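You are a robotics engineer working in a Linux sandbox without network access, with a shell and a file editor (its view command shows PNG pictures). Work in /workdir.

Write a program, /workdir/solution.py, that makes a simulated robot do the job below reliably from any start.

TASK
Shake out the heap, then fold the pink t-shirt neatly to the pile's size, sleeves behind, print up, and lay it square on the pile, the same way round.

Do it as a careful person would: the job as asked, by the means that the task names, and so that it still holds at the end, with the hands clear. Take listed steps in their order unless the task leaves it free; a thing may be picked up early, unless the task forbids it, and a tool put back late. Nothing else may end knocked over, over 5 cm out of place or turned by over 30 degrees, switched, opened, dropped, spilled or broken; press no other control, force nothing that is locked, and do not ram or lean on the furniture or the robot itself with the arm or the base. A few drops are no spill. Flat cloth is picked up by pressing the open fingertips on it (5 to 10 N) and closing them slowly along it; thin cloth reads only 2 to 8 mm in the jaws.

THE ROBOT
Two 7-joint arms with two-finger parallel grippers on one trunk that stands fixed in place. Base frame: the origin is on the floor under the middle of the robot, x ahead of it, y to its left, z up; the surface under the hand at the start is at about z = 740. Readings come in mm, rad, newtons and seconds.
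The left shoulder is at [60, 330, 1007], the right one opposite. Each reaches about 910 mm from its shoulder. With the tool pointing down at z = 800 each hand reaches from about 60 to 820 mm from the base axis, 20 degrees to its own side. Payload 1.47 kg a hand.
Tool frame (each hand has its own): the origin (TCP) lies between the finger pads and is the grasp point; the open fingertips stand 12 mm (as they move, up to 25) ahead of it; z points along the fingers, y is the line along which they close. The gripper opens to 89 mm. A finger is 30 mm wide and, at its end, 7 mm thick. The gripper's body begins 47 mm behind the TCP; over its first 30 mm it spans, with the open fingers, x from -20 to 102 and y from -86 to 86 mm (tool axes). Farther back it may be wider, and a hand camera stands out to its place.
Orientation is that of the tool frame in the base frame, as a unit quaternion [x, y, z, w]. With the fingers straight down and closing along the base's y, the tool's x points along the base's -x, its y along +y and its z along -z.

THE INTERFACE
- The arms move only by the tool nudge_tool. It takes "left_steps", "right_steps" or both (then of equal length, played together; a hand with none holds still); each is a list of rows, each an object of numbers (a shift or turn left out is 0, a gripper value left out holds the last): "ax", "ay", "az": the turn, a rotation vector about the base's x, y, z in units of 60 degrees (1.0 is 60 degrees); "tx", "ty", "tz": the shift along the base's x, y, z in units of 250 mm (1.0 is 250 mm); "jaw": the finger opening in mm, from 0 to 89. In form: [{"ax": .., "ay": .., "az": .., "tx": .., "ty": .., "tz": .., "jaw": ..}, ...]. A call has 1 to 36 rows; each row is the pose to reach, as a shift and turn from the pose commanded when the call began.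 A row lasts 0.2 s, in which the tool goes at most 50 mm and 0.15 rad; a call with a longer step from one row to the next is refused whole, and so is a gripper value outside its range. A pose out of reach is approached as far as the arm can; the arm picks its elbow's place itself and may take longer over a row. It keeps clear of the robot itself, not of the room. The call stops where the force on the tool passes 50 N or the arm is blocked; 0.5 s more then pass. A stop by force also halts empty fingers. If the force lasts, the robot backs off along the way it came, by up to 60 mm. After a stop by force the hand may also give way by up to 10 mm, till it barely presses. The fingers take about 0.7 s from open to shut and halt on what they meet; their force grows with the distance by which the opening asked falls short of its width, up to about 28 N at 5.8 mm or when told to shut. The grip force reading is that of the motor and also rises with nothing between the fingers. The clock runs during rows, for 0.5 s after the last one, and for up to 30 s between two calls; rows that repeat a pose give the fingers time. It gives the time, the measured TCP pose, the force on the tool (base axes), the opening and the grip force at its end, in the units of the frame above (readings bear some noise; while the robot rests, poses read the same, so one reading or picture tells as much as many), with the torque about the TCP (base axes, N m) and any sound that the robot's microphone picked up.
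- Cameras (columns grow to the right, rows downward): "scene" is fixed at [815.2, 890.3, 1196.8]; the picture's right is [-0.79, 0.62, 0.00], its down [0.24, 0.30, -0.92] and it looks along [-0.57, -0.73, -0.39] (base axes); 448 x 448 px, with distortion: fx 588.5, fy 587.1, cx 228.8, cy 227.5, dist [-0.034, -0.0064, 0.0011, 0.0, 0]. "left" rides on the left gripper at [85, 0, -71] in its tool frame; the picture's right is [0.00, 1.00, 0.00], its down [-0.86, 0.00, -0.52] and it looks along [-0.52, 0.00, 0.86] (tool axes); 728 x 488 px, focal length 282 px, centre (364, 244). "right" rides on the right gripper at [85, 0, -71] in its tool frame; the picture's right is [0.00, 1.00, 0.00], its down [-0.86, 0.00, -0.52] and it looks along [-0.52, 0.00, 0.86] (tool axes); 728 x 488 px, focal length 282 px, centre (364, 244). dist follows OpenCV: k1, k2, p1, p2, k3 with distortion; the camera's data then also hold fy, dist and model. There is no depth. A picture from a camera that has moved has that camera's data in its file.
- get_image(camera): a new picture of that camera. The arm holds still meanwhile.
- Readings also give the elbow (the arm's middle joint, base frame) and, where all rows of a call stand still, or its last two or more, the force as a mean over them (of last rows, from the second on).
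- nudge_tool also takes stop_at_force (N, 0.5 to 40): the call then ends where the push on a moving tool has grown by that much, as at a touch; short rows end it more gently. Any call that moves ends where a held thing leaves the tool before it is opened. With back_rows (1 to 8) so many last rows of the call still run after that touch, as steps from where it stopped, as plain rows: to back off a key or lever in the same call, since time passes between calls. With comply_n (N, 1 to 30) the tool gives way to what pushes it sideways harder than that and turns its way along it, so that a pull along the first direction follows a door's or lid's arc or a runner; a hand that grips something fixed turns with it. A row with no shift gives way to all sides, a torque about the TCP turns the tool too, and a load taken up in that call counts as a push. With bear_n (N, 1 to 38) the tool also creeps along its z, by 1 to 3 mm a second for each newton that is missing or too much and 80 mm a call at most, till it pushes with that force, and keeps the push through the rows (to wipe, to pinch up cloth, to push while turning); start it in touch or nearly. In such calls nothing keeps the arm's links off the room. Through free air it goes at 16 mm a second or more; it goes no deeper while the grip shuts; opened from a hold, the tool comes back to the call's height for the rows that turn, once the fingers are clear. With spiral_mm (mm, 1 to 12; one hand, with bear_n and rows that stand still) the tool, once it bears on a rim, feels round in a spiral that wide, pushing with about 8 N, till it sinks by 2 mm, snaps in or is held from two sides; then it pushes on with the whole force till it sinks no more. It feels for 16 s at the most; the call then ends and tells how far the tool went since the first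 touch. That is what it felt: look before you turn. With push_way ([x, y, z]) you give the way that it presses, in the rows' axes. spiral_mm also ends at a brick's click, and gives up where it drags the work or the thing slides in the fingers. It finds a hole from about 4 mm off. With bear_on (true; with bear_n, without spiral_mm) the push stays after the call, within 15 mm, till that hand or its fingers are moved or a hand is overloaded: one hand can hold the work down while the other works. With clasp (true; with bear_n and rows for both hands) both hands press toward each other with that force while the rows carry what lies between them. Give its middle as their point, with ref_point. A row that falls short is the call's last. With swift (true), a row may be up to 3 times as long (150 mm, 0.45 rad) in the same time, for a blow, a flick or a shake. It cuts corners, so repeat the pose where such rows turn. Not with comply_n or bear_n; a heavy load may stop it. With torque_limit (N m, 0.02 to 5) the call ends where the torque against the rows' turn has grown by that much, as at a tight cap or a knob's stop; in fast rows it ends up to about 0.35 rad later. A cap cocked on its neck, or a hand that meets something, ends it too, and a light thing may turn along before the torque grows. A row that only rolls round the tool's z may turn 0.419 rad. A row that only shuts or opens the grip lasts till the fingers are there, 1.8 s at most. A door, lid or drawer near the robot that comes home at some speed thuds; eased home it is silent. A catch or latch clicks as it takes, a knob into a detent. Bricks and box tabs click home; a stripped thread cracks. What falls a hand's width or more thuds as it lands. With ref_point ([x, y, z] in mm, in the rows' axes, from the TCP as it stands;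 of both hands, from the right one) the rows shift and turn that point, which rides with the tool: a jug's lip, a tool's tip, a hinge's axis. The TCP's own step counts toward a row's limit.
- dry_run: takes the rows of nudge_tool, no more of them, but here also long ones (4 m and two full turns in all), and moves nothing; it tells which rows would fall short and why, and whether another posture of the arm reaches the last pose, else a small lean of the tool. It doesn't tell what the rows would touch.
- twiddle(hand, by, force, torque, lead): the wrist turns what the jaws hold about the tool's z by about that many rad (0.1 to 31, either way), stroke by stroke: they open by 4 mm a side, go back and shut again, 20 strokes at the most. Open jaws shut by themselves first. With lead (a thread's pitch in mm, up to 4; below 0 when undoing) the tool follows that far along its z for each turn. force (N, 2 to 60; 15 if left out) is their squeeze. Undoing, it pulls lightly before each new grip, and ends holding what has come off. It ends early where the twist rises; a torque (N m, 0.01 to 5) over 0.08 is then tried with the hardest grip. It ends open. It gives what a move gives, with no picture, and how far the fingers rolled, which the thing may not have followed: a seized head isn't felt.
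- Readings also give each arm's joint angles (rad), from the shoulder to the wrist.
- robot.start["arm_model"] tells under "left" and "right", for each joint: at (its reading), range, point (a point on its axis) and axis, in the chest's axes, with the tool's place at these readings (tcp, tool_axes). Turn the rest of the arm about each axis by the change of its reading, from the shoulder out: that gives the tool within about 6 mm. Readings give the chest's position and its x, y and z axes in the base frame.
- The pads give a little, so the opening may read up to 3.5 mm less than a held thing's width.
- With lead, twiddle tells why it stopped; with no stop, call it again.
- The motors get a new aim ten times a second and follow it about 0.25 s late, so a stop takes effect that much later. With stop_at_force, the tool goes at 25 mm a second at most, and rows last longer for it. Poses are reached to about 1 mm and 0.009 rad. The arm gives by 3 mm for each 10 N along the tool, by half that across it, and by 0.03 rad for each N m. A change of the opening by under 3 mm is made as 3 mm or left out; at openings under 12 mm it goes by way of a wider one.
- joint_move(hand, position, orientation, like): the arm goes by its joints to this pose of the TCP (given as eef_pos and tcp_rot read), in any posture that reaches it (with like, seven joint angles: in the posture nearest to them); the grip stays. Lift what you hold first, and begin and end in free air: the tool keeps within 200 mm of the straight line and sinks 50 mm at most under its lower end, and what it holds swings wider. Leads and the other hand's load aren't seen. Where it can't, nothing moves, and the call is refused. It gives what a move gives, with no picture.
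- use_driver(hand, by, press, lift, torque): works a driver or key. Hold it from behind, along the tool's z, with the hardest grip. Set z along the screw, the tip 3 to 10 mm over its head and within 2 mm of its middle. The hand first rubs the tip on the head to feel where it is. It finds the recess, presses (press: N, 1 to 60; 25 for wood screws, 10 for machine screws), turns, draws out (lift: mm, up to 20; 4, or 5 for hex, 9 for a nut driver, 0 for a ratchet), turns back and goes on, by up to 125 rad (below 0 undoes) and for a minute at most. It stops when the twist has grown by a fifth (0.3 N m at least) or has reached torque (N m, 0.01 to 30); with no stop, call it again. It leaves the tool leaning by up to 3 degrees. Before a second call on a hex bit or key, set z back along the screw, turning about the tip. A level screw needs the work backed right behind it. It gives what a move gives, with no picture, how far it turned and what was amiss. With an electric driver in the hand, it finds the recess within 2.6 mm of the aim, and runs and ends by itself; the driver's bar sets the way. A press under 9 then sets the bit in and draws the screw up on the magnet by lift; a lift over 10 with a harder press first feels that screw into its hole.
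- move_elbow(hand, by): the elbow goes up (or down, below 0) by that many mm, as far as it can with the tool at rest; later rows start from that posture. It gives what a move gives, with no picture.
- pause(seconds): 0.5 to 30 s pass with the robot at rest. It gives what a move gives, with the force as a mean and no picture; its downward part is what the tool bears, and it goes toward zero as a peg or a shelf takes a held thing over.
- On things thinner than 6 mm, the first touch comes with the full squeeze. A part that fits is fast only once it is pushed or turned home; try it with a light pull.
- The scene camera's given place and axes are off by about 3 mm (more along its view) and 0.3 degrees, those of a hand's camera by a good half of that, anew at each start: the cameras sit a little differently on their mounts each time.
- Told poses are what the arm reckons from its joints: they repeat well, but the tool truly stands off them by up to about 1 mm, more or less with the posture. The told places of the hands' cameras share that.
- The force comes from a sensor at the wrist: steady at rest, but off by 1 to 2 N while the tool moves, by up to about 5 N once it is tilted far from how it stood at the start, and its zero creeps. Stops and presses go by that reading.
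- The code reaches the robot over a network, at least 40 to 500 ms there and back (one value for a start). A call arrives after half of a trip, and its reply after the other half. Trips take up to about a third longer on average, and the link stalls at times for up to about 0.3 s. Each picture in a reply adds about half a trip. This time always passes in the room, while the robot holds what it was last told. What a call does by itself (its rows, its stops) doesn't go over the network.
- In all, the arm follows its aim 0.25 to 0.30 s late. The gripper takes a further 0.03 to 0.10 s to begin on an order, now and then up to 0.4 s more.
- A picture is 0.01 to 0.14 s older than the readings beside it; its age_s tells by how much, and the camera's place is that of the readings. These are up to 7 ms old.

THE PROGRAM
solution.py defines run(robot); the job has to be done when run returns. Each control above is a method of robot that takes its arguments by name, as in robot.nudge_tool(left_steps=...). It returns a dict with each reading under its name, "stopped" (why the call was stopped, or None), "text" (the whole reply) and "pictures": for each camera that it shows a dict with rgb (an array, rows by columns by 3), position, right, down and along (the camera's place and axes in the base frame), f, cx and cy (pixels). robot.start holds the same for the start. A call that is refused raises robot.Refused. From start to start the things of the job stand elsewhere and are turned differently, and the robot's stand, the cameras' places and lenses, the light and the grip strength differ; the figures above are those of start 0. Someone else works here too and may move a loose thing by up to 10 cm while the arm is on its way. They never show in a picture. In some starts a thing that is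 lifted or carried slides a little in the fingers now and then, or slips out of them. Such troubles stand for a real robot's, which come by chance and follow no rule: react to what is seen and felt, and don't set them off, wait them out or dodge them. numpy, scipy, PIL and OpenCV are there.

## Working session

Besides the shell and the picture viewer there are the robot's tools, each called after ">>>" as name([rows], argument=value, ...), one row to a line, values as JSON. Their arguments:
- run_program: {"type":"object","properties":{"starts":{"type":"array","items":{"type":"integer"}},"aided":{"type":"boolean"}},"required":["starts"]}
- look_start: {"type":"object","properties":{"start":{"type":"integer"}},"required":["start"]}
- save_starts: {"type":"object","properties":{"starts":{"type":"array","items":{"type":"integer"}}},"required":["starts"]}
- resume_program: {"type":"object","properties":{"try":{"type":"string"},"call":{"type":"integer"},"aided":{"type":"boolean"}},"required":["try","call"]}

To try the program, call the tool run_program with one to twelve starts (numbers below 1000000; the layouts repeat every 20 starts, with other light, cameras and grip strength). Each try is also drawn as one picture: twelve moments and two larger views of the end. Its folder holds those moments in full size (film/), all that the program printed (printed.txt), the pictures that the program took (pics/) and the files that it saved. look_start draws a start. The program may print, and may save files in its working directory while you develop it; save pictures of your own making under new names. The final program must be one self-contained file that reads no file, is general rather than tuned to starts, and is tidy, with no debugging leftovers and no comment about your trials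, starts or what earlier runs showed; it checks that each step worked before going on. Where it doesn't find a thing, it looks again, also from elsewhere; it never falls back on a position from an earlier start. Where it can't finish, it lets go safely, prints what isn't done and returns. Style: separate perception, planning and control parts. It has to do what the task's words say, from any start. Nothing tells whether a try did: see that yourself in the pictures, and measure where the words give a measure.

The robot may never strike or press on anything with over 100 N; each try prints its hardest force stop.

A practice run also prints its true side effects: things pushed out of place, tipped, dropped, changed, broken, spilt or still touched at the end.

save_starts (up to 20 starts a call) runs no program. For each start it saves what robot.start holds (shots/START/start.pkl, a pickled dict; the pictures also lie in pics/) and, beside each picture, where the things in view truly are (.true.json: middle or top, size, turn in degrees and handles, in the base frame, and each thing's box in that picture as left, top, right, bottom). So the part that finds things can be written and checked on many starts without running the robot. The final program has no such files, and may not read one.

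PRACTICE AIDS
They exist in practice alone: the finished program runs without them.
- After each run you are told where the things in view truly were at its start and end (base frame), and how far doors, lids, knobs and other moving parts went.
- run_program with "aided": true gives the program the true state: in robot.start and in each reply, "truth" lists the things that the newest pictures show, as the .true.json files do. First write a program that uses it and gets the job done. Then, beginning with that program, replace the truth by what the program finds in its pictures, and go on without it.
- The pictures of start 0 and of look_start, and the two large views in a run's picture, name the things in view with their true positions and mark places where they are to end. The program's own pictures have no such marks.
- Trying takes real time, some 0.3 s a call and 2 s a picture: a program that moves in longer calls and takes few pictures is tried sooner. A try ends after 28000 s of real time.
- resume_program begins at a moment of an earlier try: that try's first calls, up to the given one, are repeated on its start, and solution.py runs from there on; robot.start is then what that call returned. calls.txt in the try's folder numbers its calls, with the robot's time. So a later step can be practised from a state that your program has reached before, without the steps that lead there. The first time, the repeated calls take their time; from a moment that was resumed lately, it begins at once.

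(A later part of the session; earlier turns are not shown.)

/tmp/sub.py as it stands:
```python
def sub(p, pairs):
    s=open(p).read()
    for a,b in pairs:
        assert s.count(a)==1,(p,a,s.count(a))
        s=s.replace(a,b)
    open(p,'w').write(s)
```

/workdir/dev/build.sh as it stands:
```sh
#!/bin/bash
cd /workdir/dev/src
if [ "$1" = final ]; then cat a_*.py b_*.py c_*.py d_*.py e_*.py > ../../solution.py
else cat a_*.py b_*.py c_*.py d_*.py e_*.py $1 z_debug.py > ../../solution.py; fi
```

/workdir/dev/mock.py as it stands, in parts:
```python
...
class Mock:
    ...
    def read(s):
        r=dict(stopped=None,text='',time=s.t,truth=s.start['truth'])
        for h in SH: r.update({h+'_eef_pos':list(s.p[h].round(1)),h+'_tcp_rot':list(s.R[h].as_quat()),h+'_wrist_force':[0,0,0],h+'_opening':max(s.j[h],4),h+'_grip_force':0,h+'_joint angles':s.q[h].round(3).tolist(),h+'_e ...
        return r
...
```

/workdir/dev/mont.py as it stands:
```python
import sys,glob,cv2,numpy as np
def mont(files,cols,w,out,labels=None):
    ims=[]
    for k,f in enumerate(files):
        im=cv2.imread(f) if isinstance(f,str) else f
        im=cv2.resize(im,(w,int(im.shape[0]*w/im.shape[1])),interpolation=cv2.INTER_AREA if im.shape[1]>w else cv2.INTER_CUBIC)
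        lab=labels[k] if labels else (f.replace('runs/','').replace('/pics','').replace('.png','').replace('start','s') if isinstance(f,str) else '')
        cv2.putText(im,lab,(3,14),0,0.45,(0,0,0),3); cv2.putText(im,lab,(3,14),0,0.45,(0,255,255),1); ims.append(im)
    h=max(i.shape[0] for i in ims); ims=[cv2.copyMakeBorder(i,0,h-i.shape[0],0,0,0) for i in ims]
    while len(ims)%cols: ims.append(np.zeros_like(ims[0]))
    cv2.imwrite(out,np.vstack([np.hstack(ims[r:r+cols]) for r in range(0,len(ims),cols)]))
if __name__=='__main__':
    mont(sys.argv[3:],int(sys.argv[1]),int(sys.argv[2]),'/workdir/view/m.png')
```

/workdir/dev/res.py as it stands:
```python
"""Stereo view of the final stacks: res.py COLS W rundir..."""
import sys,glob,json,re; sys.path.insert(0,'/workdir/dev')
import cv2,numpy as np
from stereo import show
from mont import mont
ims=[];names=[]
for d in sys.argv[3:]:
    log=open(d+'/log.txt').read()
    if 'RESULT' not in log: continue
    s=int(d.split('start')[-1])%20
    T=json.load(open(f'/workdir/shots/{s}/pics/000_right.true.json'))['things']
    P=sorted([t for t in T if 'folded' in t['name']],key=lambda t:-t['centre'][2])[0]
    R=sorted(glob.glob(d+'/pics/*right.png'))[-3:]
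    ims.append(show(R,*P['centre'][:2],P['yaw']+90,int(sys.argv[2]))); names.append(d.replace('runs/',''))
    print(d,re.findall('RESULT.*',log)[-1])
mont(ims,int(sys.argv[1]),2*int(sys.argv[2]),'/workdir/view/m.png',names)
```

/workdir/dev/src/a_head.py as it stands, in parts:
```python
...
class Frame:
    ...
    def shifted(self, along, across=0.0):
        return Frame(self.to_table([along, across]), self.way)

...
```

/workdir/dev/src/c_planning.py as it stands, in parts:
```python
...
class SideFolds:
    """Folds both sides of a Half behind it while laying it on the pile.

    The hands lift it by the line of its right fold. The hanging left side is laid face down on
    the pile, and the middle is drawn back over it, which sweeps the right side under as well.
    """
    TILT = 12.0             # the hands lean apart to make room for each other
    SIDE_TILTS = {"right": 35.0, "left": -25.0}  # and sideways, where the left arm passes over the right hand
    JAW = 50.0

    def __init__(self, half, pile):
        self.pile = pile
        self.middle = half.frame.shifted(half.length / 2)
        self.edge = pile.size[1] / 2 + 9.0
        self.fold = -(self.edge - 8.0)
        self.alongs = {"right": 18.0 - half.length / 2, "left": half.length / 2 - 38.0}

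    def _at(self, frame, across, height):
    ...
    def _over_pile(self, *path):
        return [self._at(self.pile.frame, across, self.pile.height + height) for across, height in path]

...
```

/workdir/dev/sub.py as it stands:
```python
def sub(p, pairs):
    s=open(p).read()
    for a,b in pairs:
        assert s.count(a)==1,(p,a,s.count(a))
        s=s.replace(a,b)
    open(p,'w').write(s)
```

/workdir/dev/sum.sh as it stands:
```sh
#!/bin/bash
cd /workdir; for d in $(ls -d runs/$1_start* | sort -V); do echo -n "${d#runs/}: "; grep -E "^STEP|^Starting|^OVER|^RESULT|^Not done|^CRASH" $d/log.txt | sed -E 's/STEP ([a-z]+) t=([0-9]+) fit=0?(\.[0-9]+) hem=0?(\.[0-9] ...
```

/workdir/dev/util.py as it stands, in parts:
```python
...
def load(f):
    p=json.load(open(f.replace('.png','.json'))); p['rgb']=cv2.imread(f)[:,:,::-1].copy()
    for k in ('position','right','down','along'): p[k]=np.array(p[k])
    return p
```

View /workdir/view/m.png

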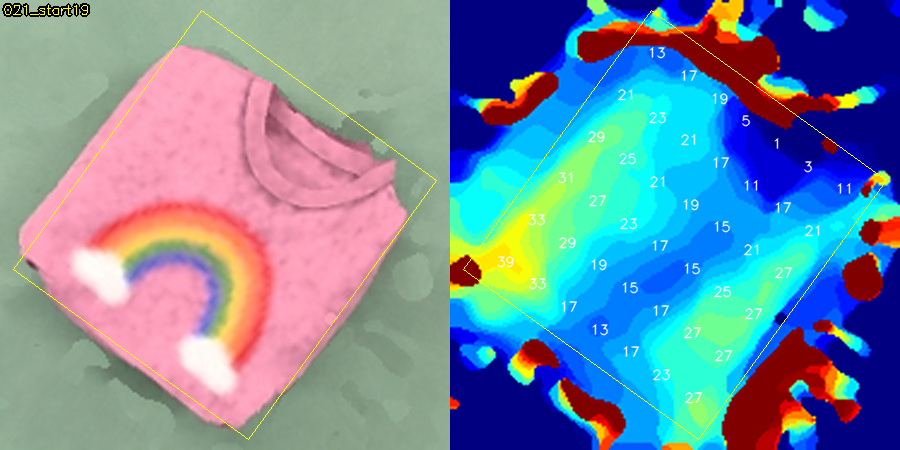

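```bash
cd /workdir/dev; python3 - <<'E'
from sub import sub
sub('src/c_planning.py',[
('''        return [self._at(self.pile.frame, across, self.pile.height + height) for across, height in path]''',
'''        frame = self.pile.frame.shifted(self.COLLAR_LEAD)
        return [self._at(frame, across, self.pile.height + height) for across, height in path]'''),
("    JAW = 50.0\n","    COLLAR_LEAD = 5.0       # the shoulders slope away, so the collar may lie a little ahead\n    JAW = 50.0\n")])
E
./build.sh
```

```text
(no output)
```

>>> run_program(starts=[1,5,10,11,12,14,15,17,0,6,8,18], aided=true)

```text
start 1: the program ran to its end; ended at 230 s after 82 calls; force stops 0; side effects: none; picture: runs/022_start1/film.png
truly, at the start (base frame, mm): pink t-shirt middle [517.0, 373.0, 765.0], its own corners (two of the hem, then the upper outer ends) [[538.0, 396.0, 741.0], [536.0, 476.0, 741.0], [567.0, 437.0, 745.0], [488.0, 319.0, 748.0]], the middle of its top edge [615.0, 417.0, 742.0], 25% lying open; folded pink t-shirt middle [455.0, 70.0, 770.0], turned -81.0 degrees; folded pink t-shirt middle [459.0, 79.0, 750.0], turned -84.0 degrees
truly, at the end (base frame, mm): pink t-shirt middle [453.0, 66.0, 793.0], its own corners (two of the hem, then the upper outer ends) [[544.0, 127.0, 782.0], [553.0, 17.0, 777.0], [443.0, 66.0, 782.0], [479.0, 94.0, 782.0]], the middle of its top edge [540.0, 59.0, 787.0], 33% lying open; folded pink t-shirt middle [455.0, 70.0, 770.0], turned -81.0 degrees; folded pink t-shirt middle [459.0, 79.0, 750.0], turned -84.0 degrees

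start 5: the program ran to its end; ended at 208 s after 82 calls; force stops 0; side effects: none; picture: runs/022_start5/film.png
truly, at the start (base frame, mm): pink t-shirt middle [530.0, 370.0, 765.0], its own corners (two of the hem, then the upper outer ends) [[514.0, 397.0, 741.0], [437.0, 419.0, 741.0], [483.0, 437.0, 745.0], [572.0, 327.0, 748.0]], the middle of its top edge [517.0, 477.0, 742.0], 24% lying open; folded pink t-shirt middle [458.0, 93.0, 770.0], turned -94.0 degrees; folded pink t-shirt middle [464.0, 97.0, 750.0], turned -96.0 degrees
truly, at the end (base frame, mm): pink t-shirt middle [457.0, 89.0, 793.0], its own corners (two of the hem, then the upper outer ends) [[546.0, 115.0, 782.0], [500.0, 8.0, 785.0], [482.0, 103.0, 788.0], [485.0, 93.0, 782.0]], the middle of its top edge [546.0, 66.0, 785.0], 31% lying open; folded pink t-shirt middle [458.0, 93.0, 770.0], turned -94.0 degrees; folded pink t-shirt middle [464.0, 97.0, 750.0], turned -96.0 degrees

start 10: the program ran to its end; ended at 421 s after 139 calls; force stops 0; side effects: none; picture: runs/022_start10/film.png
truly, at the start (base frame, mm): pink t-shirt middle [533.0, 374.0, 763.0], its own corners (two of the hem, then the upper outer ends) [[556.0, 286.0, 742.0], [612.0, 360.0, 755.0], [617.0, 433.0, 750.0], [433.0, 334.0, 741.0]], the middle of its top edge [560.0, 482.0, 753.0], 24% lying open; folded pink t-shirt middle [438.0, 47.0, 770.0], turned -102.0 degrees; folded pink t-shirt middle [443.0, 50.0, 750.0], turned -105.0 degrees
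truly, at the end (base frame, mm): pink t-shirt middle [462.0, 514.0, 748.0], its own corners (two of the hem, then the upper outer ends) [[534.0, 434.0, 741.0], [317.0, 308.0, 752.0], [601.0, 379.0, 745.0], [467.0, 705.0, 741.0]], the middle of its top edge [566.0, 613.0, 742.0], 56% lying open; folded pink t-shirt middle [438.0, 47.0, 770.0], turned -102.0 degrees; folded pink t-shirt middle [443.0, 50.0, 750.0], turned -105.0 degrees

start 11: the program ran to its end; ended at 229 s after 81 calls; force stops 0; side effects: none; picture: runs/022_start11/film.png
truly, at the start (base frame, mm): pink t-shirt middle [533.0, 373.0, 765.0], its own corners (two of the hem, then the upper outer ends) [[508.0, 392.0, 741.0], [429.0, 383.0, 741.0], [465.0, 417.0, 745.0], [589.0, 348.0, 748.0]], the middle of its top edge [481.0, 467.0, 742.0], 25% lying open; folded pink t-shirt middle [453.0, 11.0, 770.0], turned -83.0 degrees; folded pink t-shirt middle [458.0, 20.0, 750.0], turned -85.0 degrees
truly, at the end (base frame, mm): pink t-shirt middle [451.0, 6.0, 793.0], its own corners (two of the hem, then the upper outer ends) [[537.0, 39.0, 782.0], [539.0, -41.0, 782.0], [463.0, 20.0, 787.0], [467.0, 8.0, 782.0]], the middle of its top edge [548.0, 12.0, 785.0], 31% lying open; folded pink t-shirt middle [458.0, 20.0, 750.0], turned -85.0 degrees

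start 12: the program ran to its end; ended at 493 s after 166 calls; force stops 0; side effects: none; picture: runs/022_start12/film.png
truly, at the start (base frame, mm): pink t-shirt middle [524.0, 390.0, 763.0], its own corners (two of the hem, then the upper outer ends) [[575.0, 465.0, 742.0], [483.0, 459.0, 755.0], [424.0, 414.0, 750.0], [620.0, 341.0, 741.0]], the middle of its top edge [425.0, 339.0, 753.0], 24% lying open; folded pink t-shirt middle [490.0, 40.0, 770.0], turned -81.0 degrees; folded pink t-shirt middle [495.0, 50.0, 750.0], turned -84.0 degrees
truly, at the end (base frame, mm): pink t-shirt middle [486.0, 45.0, 786.0], its own corners (two of the hem, then the upper outer ends) [[564.0, 139.0, 751.0], [582.0, 11.0, 782.0], [494.0, 53.0, 782.0], [482.0, 97.0, 782.0]], the middle of its top edge [579.0, 46.0, 788.0], 34% lying open; folded pink t-shirt middle [490.0, 40.0, 770.0], turned -81.0 degrees; folded pink t-shirt middle [495.0, 50.0, 750.0], turned -84.0 degrees

start 14: the program ran to its end; ended at 464 s after 153 calls; force stops 0; side effects: none; picture: runs/022_start14/film.png
truly, at the start (base frame, mm): pink t-shirt middle [529.0, 371.0, 763.0], its own corners (two of the hem, then the upper outer ends) [[505.0, 283.0, 742.0], [590.0, 318.0, 755.0], [631.0, 380.0, 750.0], [423.0, 386.0, 741.0]], the middle of its top edge [607.0, 451.0, 753.0], 24% lying open; folded pink t-shirt middle [497.0, 39.0, 770.0], turned -102.0 degrees; folded pink t-shirt middle [501.0, 42.0, 750.0], turned -105.0 degrees
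truly, at the end (base frame, mm): pink t-shirt middle [490.0, 40.0, 792.0], its own corners (two of the hem, then the upper outer ends) [[576.0, 61.0, 782.0], [570.0, -24.0, 782.0], [517.0, 45.0, 782.0], [486.0, 33.0, 782.0]], the middle of its top edge [583.0, 19.0, 785.0], 32% lying open; folded pink t-shirt middle [497.0, 39.0, 770.0], turned -102.0 degrees; folded pink t-shirt middle [501.0, 42.0, 750.0], turned -105.0 degrees

start 15: the program ran to its end; ended at 220 s after 81 calls; force stops 0; side effects: none; picture: runs/022_start15/film.png
truly, at the start (base frame, mm): pink t-shirt middle [516.0, 384.0, 763.0], its own corners (two of the hem, then the upper outer ends) [[468.0, 461.0, 742.0], [435.0, 375.0, 755.0], [452.0, 303.0, 750.0], [600.0, 450.0, 741.0]], the middle of its top edge [520.0, 272.0, 753.0], 24% lying open; folded pink t-shirt middle [498.0, 53.0, 770.0], turned -86.0 degrees; folded pink t-shirt middle [504.0, 58.0, 750.0], turned -89.0 degrees
truly, at the end (base frame, mm): pink t-shirt middle [464.0, 57.0, 792.0], its own corners (two of the hem, then the upper outer ends) [[443.0, 43.0, 782.0], [465.0, 100.0, 796.0], [489.0, 94.0, 789.0], [519.0, 40.0, 789.0]], the middle of its top edge [590.0, 37.0, 782.0], 33% lying open; folded pink t-shirt middle [498.0, 52.0, 770.0], turned -86.0 degrees; folded pink t-shirt middle [504.0, 58.0, 750.0], turned -89.0 degrees

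start 17: the program ran to its end; ended at 229 s after 82 calls; force stops 0; side effects: none; picture: runs/022_start17/film.png
truly, at the start (base frame, mm): pink t-shirt middle [523.0, 391.0, 765.0], its own corners (two of the hem, then the upper outer ends) [[532.0, 361.0, 741.0], [602.0, 322.0, 741.0], [553.0, 315.0, 745.0], [491.0, 442.0, 748.0]], the middle of its top edge [511.0, 283.0, 742.0], 25% lying open; folded pink t-shirt middle [441.0, 23.0, 770.0], turned -106.0 degrees; folded pink t-shirt middle [445.0, 26.0, 750.0], turned -108.0 degrees
truly, at the end (base frame, mm): pink t-shirt middle [442.0, 18.0, 793.0], its own corners (two of the hem, then the upper outer ends) [[541.0, 25.0, 782.0], [519.0, -56.0, 778.0], [464.0, -20.0, 782.0], [449.0, 6.0, 782.0]], the middle of its top edge [531.0, -17.0, 787.0], 31% lying open; folded pink t-shirt middle [441.0, 23.0, 770.0], turned -106.0 degrees; folded pink t-shirt middle [445.0, 26.0, 750.0], turned -108.0 degrees

start 0: the program ran to its end; ended at 223 s after 81 calls; force stops 0; side effects: none; picture: runs/022_start0/film.png
truly, at the start (base frame, mm): pink t-shirt middle [530.0, 390.0, 765.0], its own corners (two of the hem, then the upper outer ends) [[517.0, 361.0, 741.0], [546.0, 286.0, 741.0], [504.0, 313.0, 745.0], [540.0, 450.0, 748.0]], the middle of its top edge [452.0, 316.0, 742.0], 25% lying open; folded pink t-shirt middle [501.0, 77.0, 770.0], turned -98.0 degrees; folded pink t-shirt middle [506.0, 81.0, 750.0], turned -101.0 degrees
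truly, at the end (base frame, mm): pink t-shirt middle [495.0, 76.0, 793.0], its own corners (two of the hem, then the upper outer ends) [[585.0, 98.0, 782.0], [574.0, 22.0, 782.0], [503.0, 100.0, 790.0], [520.0, 78.0, 785.0]], the middle of its top edge [588.0, 38.0, 789.0], 31% lying open; folded pink t-shirt middle [501.0, 77.0, 770.0], turned -98.0 degrees; folded pink t-shirt middle [506.0, 81.0, 750.0], turned -101.0 degrees

start 6: the program ran to its end; ended at 449 s after 165 calls; force stops 0; side effects: none; picture: runs/022_start6/film.png
truly, at the start (base frame, mm): pink t-shirt middle [525.0, 390.0, 763.0], its own corners (two of the hem, then the upper outer ends) [[579.0, 463.0, 742.0], [487.0, 461.0, 755.0], [426.0, 419.0, 750.0], [618.0, 336.0, 741.0]], the middle of its top edge [423.0, 345.0, 753.0], 24% lying open; folded pink t-shirt middle [496.0, 95.0, 770.0], turned -107.0 degrees; folded pink t-shirt middle [500.0, 97.0, 750.0], turned -110.0 degrees
truly, at the end (base frame, mm): pink t-shirt middle [494.0, 90.0, 794.0], its own corners (two of the hem, then the upper outer ends) [[571.0, 73.0, 782.0], [573.0, 6.0, 780.0], [504.0, 108.0, 794.0], [495.0, 78.0, 781.0]], the middle of its top edge [584.0, 56.0, 786.0], 30% lying open; folded pink t-shirt middle [496.0, 94.0, 770.0], turned -107.0 degrees; folded pink t-shirt middle [500.0, 97.0, 750.0], turned -110.0 degrees

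start 8: the program ran to its end; ended at 408 s after 146 calls; force stops 0; side effects: none; picture: runs/022_start8/film.png
truly, at the start (base frame, mm): pink t-shirt middle [535.0, 382.0, 763.0], its own corners (two of the hem, then the upper outer ends) [[615.0, 338.0, 742.0], [600.0, 429.0, 755.0], [550.0, 484.0, 750.0], [495.0, 282.0, 741.0]], the middle of its top edge [475.0, 476.0, 753.0], 24% lying open; folded pink t-shirt middle [447.0, 12.0, 770.0], turned -80.0 degrees; folded pink t-shirt middle [451.0, 22.0, 750.0], turned -82.0 degrees
truly, at the end (base frame, mm): pink t-shirt middle [432.0, 493.0, 752.0], its own corners (two of the hem, then the upper outer ends) [[339.0, 457.0, 754.0], [321.0, 369.0, 749.0], [454.0, 535.0, 741.0], [600.0, 513.0, 745.0]], the middle of its top edge [444.0, 652.0, 745.0], 46% lying open; folded pink t-shirt middle [447.0, 12.0, 770.0], turned -80.0 degrees; folded pink t-shirt middle [451.0, 22.0, 750.0], turned -82.0 degrees

start 18: the program ran to its end; ended at 216 s after 82 calls; force stops 0; side effects: none; picture: runs/022_start18/film.png
truly, at the start (base frame, mm): pink t-shirt middle [533.0, 388.0, 765.0], its own corners (two of the hem, then the upper outer ends) [[512.0, 364.0, 741.0], [516.0, 284.0, 741.0], [484.0, 322.0, 745.0], [561.0, 441.0, 748.0]], the middle of its top edge [435.0, 342.0, 742.0], 25% lying open; folded pink t-shirt middle [419.0, 81.0, 770.0], turned -90.0 degrees; folded pink t-shirt middle [425.0, 86.0, 750.0], turned -92.0 degrees
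truly, at the end (base frame, mm): pink t-shirt middle [416.0, 75.0, 793.0], its own corners (two of the hem, then the upper outer ends) [[511.0, 108.0, 782.0], [504.0, 6.0, 775.0], [423.0, 76.0, 785.0], [432.0, 65.0, 782.0]], the middle of its top edge [508.0, 62.0, 788.0], 30% lying open; folded pink t-shirt middle [419.0, 81.0, 770.0], turned -90.0 degrees; folded pink t-shirt middle [425.0, 86.0, 750.0], turned -92.0 degrees
```

```bash
cd /workdir; dev/sum.sh 022
```

```text
022_start0: draw(.26,.59) stretch(.37,.63) turn(.70,.91) hem(.52,.86) halve(.92,.92) place(.57,.64) RESULT [] h 26 turn -2.1 print [6.0, -6.0] lo [-93.0, -101.0] hi [103.0, 101.0] 
022_start1: draw(.27,.58) stretch(.43,.60) turn(.71,.92) hem(.51,.87) halve(.92,.90) place(.59,.69) RESULT ['it is too large'] h 28 turn -2.7 print [-1.0, -2.0] lo [-93.0, -104.0] hi [98.0, 106.0] OVER 
022_start5: draw(.26,.58) stretch(.36,.65) turn(.72,.93) hem(.50,.87) halve(.93,.91) place(.54,.66) RESULT [] h 25 turn -3.7 print [11.0, -5.0] lo [-92.0, -105.0] hi [100.0, 101.0] 
022_start6: draw(.26,.55) stretch(.35,.80) draw(.50,.63) stretch(.28,.65) draw(.83,.68) stretch(.40,.65) cuffs(.75,.65) turn(.76,.94) hem(.53,.94) turn(.94,.94) hem(.52,.91) halve(.92,.91) place(.56,.67) RESULT [] h 33 turn 2.5 print [10.0, 1.0] lo [-90.0, -97.0] hi [106.0, 86.0] 
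022_start8: draw(.26,.54) stretch(.40,.67) draw(.52,.67) stretch(.31,.80) draw(.48,.60) stretch(.37,.68) cuffs(.61,.74) cuffs(.66,.67) draw(.76,.72) stretch(.37,.73) draw(.48,.70) stretch(.37,.68) draw(.50,.72) OVER 
022_start10: draw(.25,.54) stretch(.42,.63) draw(.54,.68) hem(.41,.88) draw(.54,.69) stretch(.38,.67) draw(.58,.71) stretch(.47,.62) draw(.56,.65) stretch(.50,.65) !the cloth has left the fingers stretch(.42,.63) draw(.60,.67) OVER 
022_start11: draw(.26,.58) stretch(.36,.66) turn(.68,.90) hem(.50,.85) halve(.90,.92) place(.55,.64) RESULT [] h 30 turn -0.6 print [13.0, 1.0] lo [-92.0, -102.0] hi [104.0, 96.0] 
022_start12: draw(.27,.55) stretch(.34,.67) draw(.58,.65) stretch(.30,.65) draw(.92,.71) stretch(.43,.59) cuffs(.77,.65) turn(.70,.91) hem(.50,.91) turn(.90,.86) hem(.59,.89) halve(.86,.85) place(.55,.67) RESULT ['it is too large', 'it overhangs'] h 24 turn -0.6 print [2.0, -5.0] lo [-88.0, -100.0] hi [98.0, 110.0 OVER 
022_start14: draw(.26,.55) stretch(.40,.63) draw(.54,.68) stretch(.35,.77) draw(.80,.70) stretch(.41,.60) turn(.74,.88) hem(.53,.86) turn(.88,.89) hem(.60,.87) halve(.91,.90) place(.58,.65) RESULT [] h 27 turn 9.0 print [1.0, -4.0] lo [-98.0, -97.0] hi [102.0, 99.0] 
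022_start15: draw(.26,.54) stretch(.43,.61) turn(.71,.88) hem(.50,.86) halve(.89,.88) place(.57,.69) RESULT ['it is too large', 'it overhangs'] h 32 turn -0.8 print [8.0, -6.0] lo [-127.0, -95.0] hi [99.0, 91.0] OVER 
022_start17: draw(.27,.59) stretch(.38,.66) turn(.68,.93) hem(.52,.87) halve(.92,.90) place(.58,.70) RESULT [] h 30 turn -2.2 print [9.0, -1.0] lo [-90.0, -101.0] hi [104.0, 91.0] 
022_start18: draw(.26,.59) stretch(.37,.74) turn(.67,.95) hem(.51,.84) halve(.94,.93) place(.58,.72) RESULT [] h 26 turn -3.2 print [2.0, -1.0] lo [-94.0, -103.0] hi [98.0, 92.0] 
```

```bash
cd /workdir; python3 dev/res.py 3 260 runs/022_start{0,1,5,6,11,12,14,15,17,18} | cut -c1-10 >/dev/null; python3 - <<'E'
import re,glob,json,numpy as np
for d in sorted(glob.glob('runs/022_start*')):
    log=open(d+'/log.txt').read()
    if 'RESULT' not in log: continue
    s=int(d.split('start')[-1])%20
    T=json.load(open(f'shots/{s}/pics/000_right.true.json'))['things']
    P=sorted([t for t in T if 'folded' in t['name']],key=lambda t:-t['centre'][2])[0]
    t=eval(re.findall(r"left (\{'own.*\})",log)[-1]); a=np.radians(P['yaw']+90); R=np.array([[np.cos(a),np.sin(a)],[-np.sin(a),np.cos(a)]])
    f=lambda p:((np.array(p)[...,:2]-P['centre'][:2])@R.T).round().astype(int).tolist()
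    pl=re.findall(r'PILE (\[.*?\]) (\S+) (\[.*?\]) (\S+)',log)[-1]
    print(s,'corn',f(t['corners']),'neck',f(t['neck']),'hem',f(t['own_corners'][:2]),'top',t['top_z'],'| pile',f(eval(pl[0])),round(float(pl[1])-P['yaw']-90,1),pl[2],pl[3])
E
```

```text
0 corn [[-91, -87], [84, -89], [75, 91], [-79, 96]] neck [92, -27] hem [[80, 32], [80, -44]] top 820.0 | pile [0, 1] -1.2 [190.0, 171.0] 38.0
1 corn [[-63, 109], [-93, -83], [92, -102], [104, 86]] neck [82, -24] hem [[97, 42], [89, -68]] top 823.0 | pile [1, 0] -1.0 [189.0, 169.0] 44.9
11 corn [[-75, 92], [-96, -81], [82, -97], [80, 92]] neck [94, -11] hem [[87, 18], [79, -62]] top 828.0 | pile [3, 0] -1.9 [191.0, 174.0] 41.4
12 corn [[-89, 122], [-88, -81], [92, -89], [94, 99]] neck [89, -8] hem [[89, 86], [86, -43]] top 825.0 | pile [0, 3] -0.2 [186.0, 168.0] 44.4
14 corn [[-92, -83], [92, -95], [93, 80], [-97, 93]] neck [88, -2] hem [[73, 38], [85, -46]] top 820.0 | pile [-2, 1] -1.4 [188.0, 170.0] 41.3
15 corn [[-134, 79], [-101, -88], [90, -85], [83, 80]] neck [91, -22] hem [[-56, -6], [-30, 49]] top 818.0 | pile [-2, 0] -1.1 [192.0, 174.0] 32.2
17 corn [[-83, -87], [100, -91], [103, 75], [-74, 91]] neck [98, -14] hem [[96, 29], [97, -54]] top 822.0 | pile [3, 3] 0.4 [192.0, 173.0] 41.6
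18 corn [[-91, -84], [94, -99], [104, 77], [-74, 86]] neck [89, -19] hem [[92, 27], [85, -75]] top 826.0 | pile [2, 0] -1.3 [191.0, 170.0] 37.7
5 corn [[-86, -94], [81, -98], [98, 78], [-63, 99]] neck [90, -21] hem [[86, 28], [48, -82]] top 821.0 | pile [0, -3] -1.0 [195.0, 173.0] 35.2
6 corn [[-83, -86], [100, -94], [99, 74], [-81, 82]] neck [96, -12] hem [[78, 1], [100, -63]] top 825.0 | pile [2, -1] -0.9 [191.0, 171.0] 39.4
```

View /workdir/view/m.png

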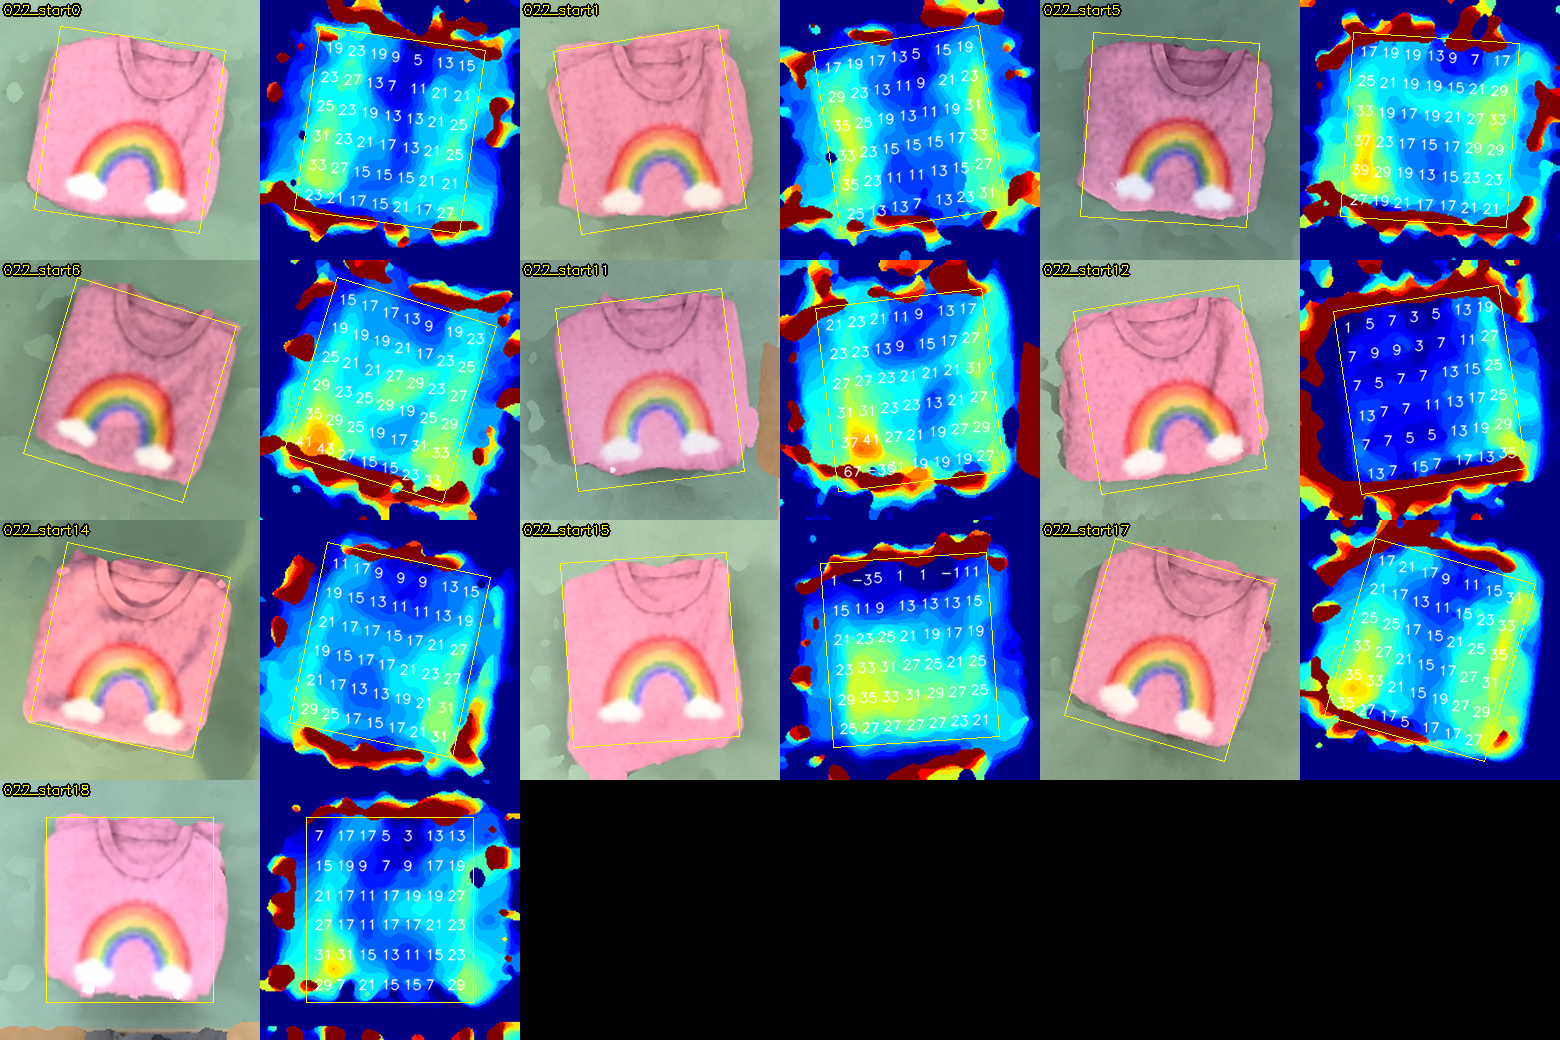

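```bash
cd /workdir; for s in 15 12 0; do echo "== $s"; grep -A22 "^STEP halve" runs/022_start$s/log.txt | sed -E 's/ q\[[^]]*\]//g; s/ r=[0-9]+//' | grep -E "PIC.*left|STEP|L4|carry" | cut -c1-200; done; python3 dev/steps.py 7 220 022_6:1:7 022_12:1:7 022_14:1:7 022_8:1:14 022_10:1:14; cat dev/steps.py
```

```text
== 15
STEP halve t=147 fit=0.89 hem=0.88 [[440.0, 354.0], [581.0, 585.0]] 
#57 t=160.8 halve/pinch | L4 [581,586,767] F[0.8,0.2,2.9] j5.9 | R4 [440,353,770] F[0.2,0.2,2.3] j3.1
#58 t=163.2 halve/carry | L8 [580,584,1013] F[0.1,0.0,-0.2] j3.1 | R8 [439,350,1010] F[-0.5,0.2,-0.4] j3.1
#59 t=168.2 halve/carry | L18 [333,562,780] F[0.1,0.0,-0.3] j3.1 | R18 [322,300,780] F[-0.2,0.4,0.9] j2.7
#62 t=174.2 look PIC11 left {'own_corners': [[464.0, 565.0, 741.0], [460.0, 282.0, 742.0], [412.0, 263.0, 741.0], [446.0, 605.0, 754.0]], 'neck': [508.0, 406.0, 742.0], 'lies_open': 0.52, 'top_z': 775
STEP place t=174 fit=0.57 hem=0.69 [] Half(frame=Frame(origin=array([308.8493312 , 424.11411283]), way=-2.0400456278547336), length=np.float64(213.29917311045415))
#68 t=192.1 place/pinch | L4 [486,330,769] F[0.2,0.5,5.6] j3.9 | R4 [317,337,771] F[-0.3,0.3,4.3] j5.5
#69 t=198.1 place/carry | L23 [573,4,1110] F[-0.1,-0.2,-0.5] j3.5 | R23 [412,-12,1110] F[-0.6,-0.1,-0.4] j5.1
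#70 t=202.9 place/carry | L17 [565,224,915] F[-0.1,-0.4,-0.4] j3.5 | R17 [400,202,915] F[-0.6,-0.2,0.2] j5.1
#71 t=206.6 place/carry | L15 [578,-18,818] F[-0.1,-0.1,-0.4] j3.5 | R15 [412,-26,820] F[0.2,1.4,2.9] j5.1
== 12
STEP halve t=419 fit=0.86 hem=0.85 [[470.0, 344.0], [566.0, 595.0]] 
#143 t=434.7 halve/pinch | L4 [567,596,768] F[0.5,0.3,3.5] j6.4 | R4 [469,344,770] F[1.0,0.5,2.8] j6.8
#144 t=437.3 halve/carry | L8 [565,595,1014] F[0.2,0.0,-0.2] j3.2 | R8 [467,341,1011] F[0.4,-0.2,0.3] j6.4
#145 t=442.3 halve/carry | L17 [328,560,779] F[0.5,0.2,0.4] j3.2 | R17 [318,299,780] F[0.2,-0.1,0.5] j6.0
#148 t=448.4 look PIC25 left {'own_corners': [[472.0, 548.0, 742.0], [474.0, 264.0, 745.0], [376.0, 269.0, 741.0], [431.0, 548.0, 764.0]], 'neck': [481.0, 414.0, 748.0], 'lies_open': 0.49, 'top_z': 77
STEP place t=448 fit=0.55 hem=0.67 [] Half(frame=Frame(origin=array([303.779833  , 423.81807696]), way=-2.7702433779079403), length=np.float64(192.79227788782958))
#154 t=464.1 place/pinch | L4 [460,332,771] F[0.1,2.4,6.8] j6.0 | R4 [309,340,770] F[0.6,0.2,4.1] j6.8
#155 t=470.5 place/carry | L24 [562,4,1122] F[0.1,0.6,0.0] j6.0 | R24 [421,-26,1123] F[0.4,-0.2,-0.1] j5.6
#156 t=475.6 place/carry | L17 [532,215,927] F[-0.1,1.3,0.1] j6.0 | R17 [390,180,926] F[0.4,-0.1,0.1] j5.6
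#157 t=479.4 place/carry | L14 [568,-17,829] F[-0.5,0.6,0.2] j5.6 | R14 [423,-41,830] F[0.3,0.3,0.6] j5.6
== 0
STEP halve t=156 fit=0.92 hem=0.92 [[462.0, 369.0], [604.0, 597.0]] 
#58 t=170.9 halve/pinch | L4 [606,597,768] F[-0.6,-0.5,3.6] j7.2 | R4 [462,370,771] F[-1.0,0.6,3.7] j3.4
#59 t=174.0 halve/carry | L8 [604,597,1013] F[-0.3,-0.3,-0.3] j3.4 | R8 [461,365,1007] F[-0.9,-0.2,1.7] j3.4
#60 t=178.1 halve/carry | L17 [331,558,779] F[0.0,-0.7,0.3] j3.4 | R17 [321,299,779] F[0.0,0.6,0.7] j3.0
#63 t=184.1 look PIC11 left {'own_corners': [[494.0, 560.0, 743.0], [483.0, 273.0, 743.0], [393.0, 251.0, 741.0], [422.0, 605.0, 754.0]], 'neck': [491.0, 403.0, 747.0], 'lies_open': 0.51, 'top_z': 766
STEP place t=184 fit=0.57 hem=0.64 [] Half(frame=Frame(origin=array([309.09998038, 415.18911234]), way=-0.40378469333147415), length=np.float64(195.32639862644785))
#69 t=198.3 place/pinch | L4 [470,328,771] F[0.3,0.1,4.2] j6.5 | R4 [321,329,770] F[-0.3,1.6,4.4] j6.5
#70 t=203.6 place/carry | L23 [559,19,1116] F[-0.1,-0.2,-0.2] j6.1 | R23 [411,26,1114] F[-0.9,0.4,0.8] j5.3
#71 t=207.8 place/carry | L17 [596,234,919] F[-0.1,-0.5,-0.6] j6.1 | R17 [446,237,918] F[-1.1,0.1,1.1] j5.3
#72 t=211.5 place/carry | L15 [558,-6,823] F[-0.5,-0.1,0.2] j6.1 | R15 [410,16,824] F[0.1,1.3,1.5] j5.3
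"""steps.py COLS W run:first:last ... : the look before each step, with its pinch points"""
import sys,glob,re; sys.path.insert(0,'/workdir/dev')
from util import *
from mont import mont
cols=int(sys.argv[1]); w=int(sys.argv[2]); ims=[]; names=[]
kw=dict(x0=250,x1=780,y0=170,y1=790,res=620/w)
for a in sys.argv[3:]:
    d,*sel=a.split(':'); d='runs/'+d.replace('_','_start'); L=[f for f in sorted(glob.glob(d+'/pics/*left.png')) if not f.endswith('000_left.png')]
    n=-1; S=[]
    for l in open(d+'/log.txt'):
        if re.search(r'PIC\d+ left',l): n+=1
        if l.startswith('STEP'): S.append((n,l))
    idx=range(len(S)) if not sel else [int(i) for i in sel[0].split(',')] if len(sel)==1 else range(int(sel[0]),min(len(S),int(sel[1])+1))
    for k in idx:
        n,l=S[k]; im=topdown(load(L[n]),745,**kw)[:,:,::-1].copy()
        P=eval(re.search(r'hem=\S+ (\[.*?\]\]|\[\])',l).group(1))
        for p,c in zip(P[::-1],((0,255,255),(255,0,0))): cv2.circle(im,(int((790-p[1])/kw['res']),int((780-p[0])/kw['res'])),5,c,1)
        ims.append(im); names.append(a.split(':')[0][4:]+f'/{k} '+' '.join(l.split()[1:5]).replace('fit=0','').replace('hem=0',''))
mont(ims,cols,w,'/workdir/view/m.png',names)
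```

View /workdir/view/m.png

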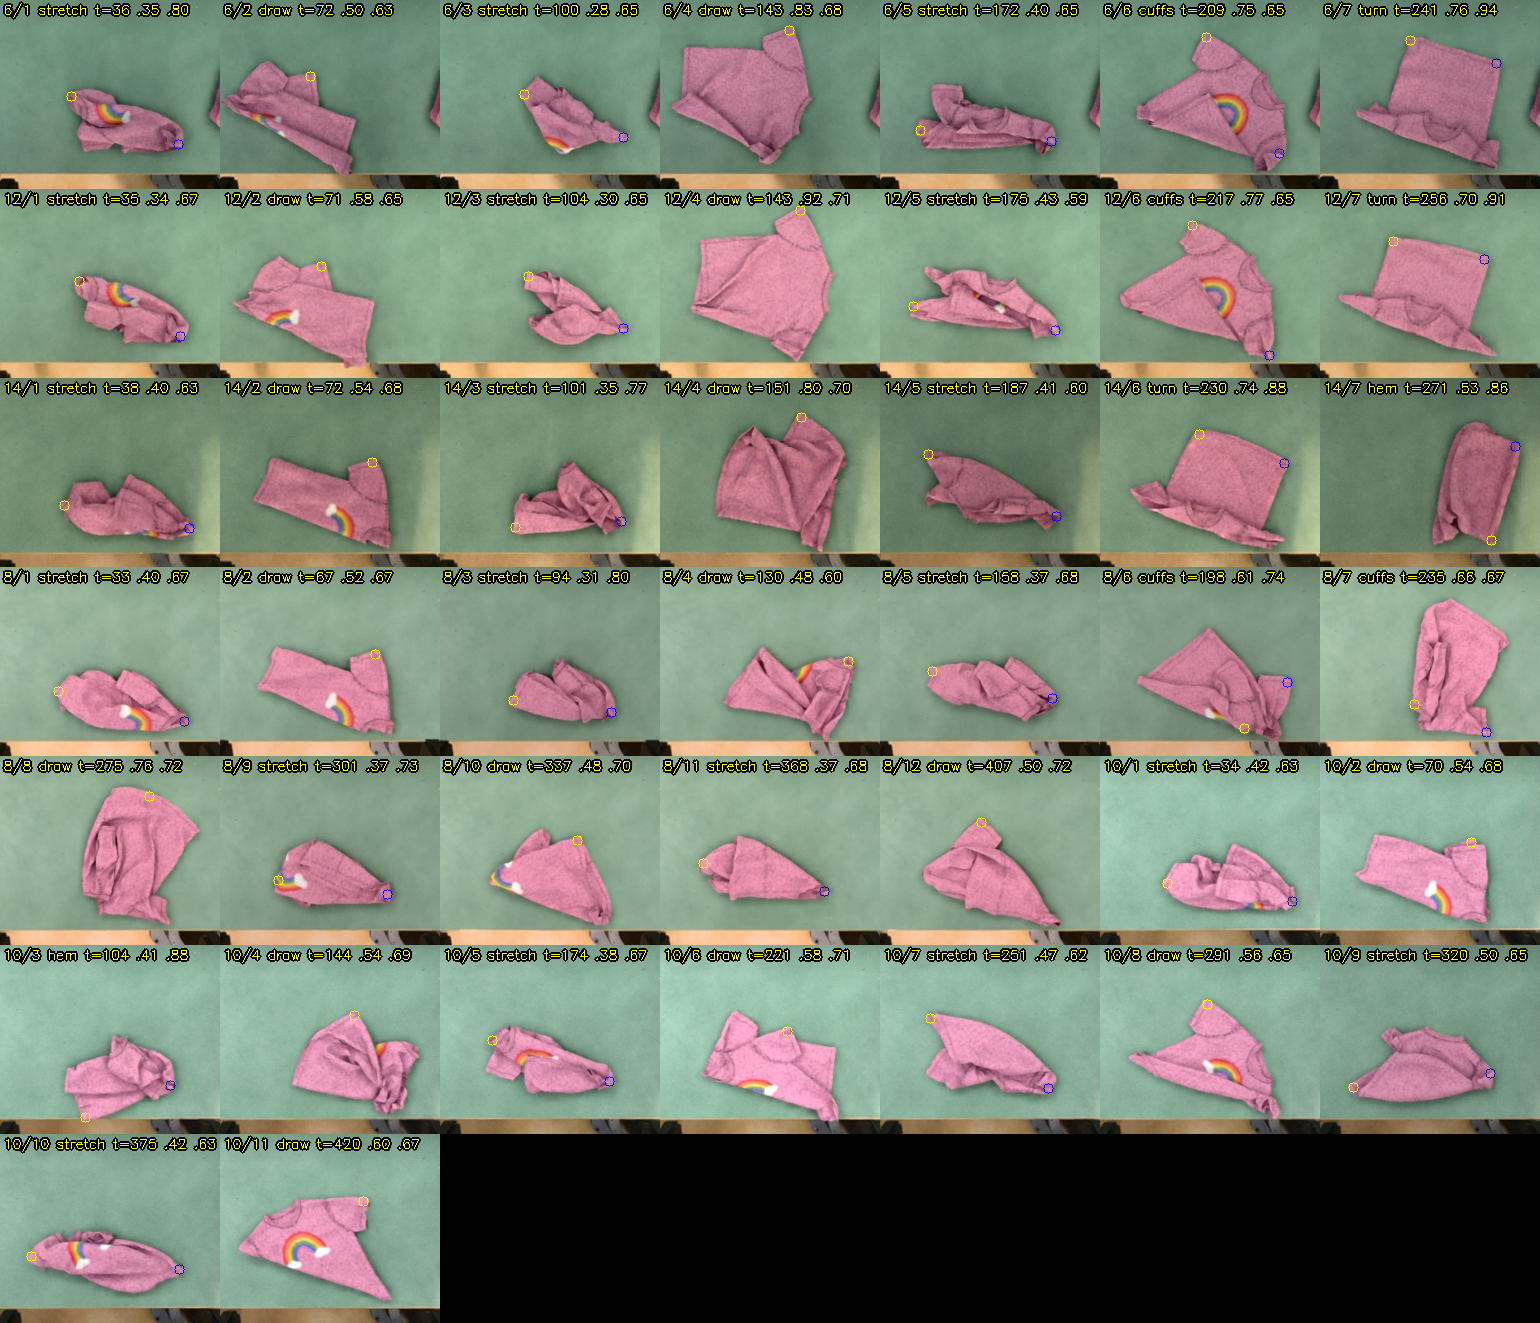

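```bash
cd /workdir; python3 dev/steps.py 6 260 022_12:8:12 022_15:3:5 022_14:8:11 022_6:8:12 022_1:5:5; grep -h "place/carry" runs/0{19,22}*/log.txt | grep -E "L2[2-5]" | sed -E 's/.* L2. [^j]*j([0-9.]+).*R2. [^j]*j([0-9.]+).*/\1\/\2/' | tr '\n' ' '; grep -h "STEP place" runs/0{19,22}*/log.txt | sed -E 's/.*float64.([0-9]+).*/\1/' | tr '\n' ' '
```

```text
5.1/5.8 6.1/4.0 6.8/4.0 6.5/5.2 5.3/3.4 7.1/6.0 6.7/5.2 5.1/4.3 6.1/5.3 6.5/5.2 5.9/4.8 6.0/5.6 5.6/4.8 3.5/5.1 5.5/6.4 4.4/5.7 6.5/5.9 5.9/4.1 207 208 196 195 198 202 198 197 199 200 201 199 201 201 199 200 199 200 200 201 199 201 197 195 200 198 192 200 213 195 195 192 195 
```

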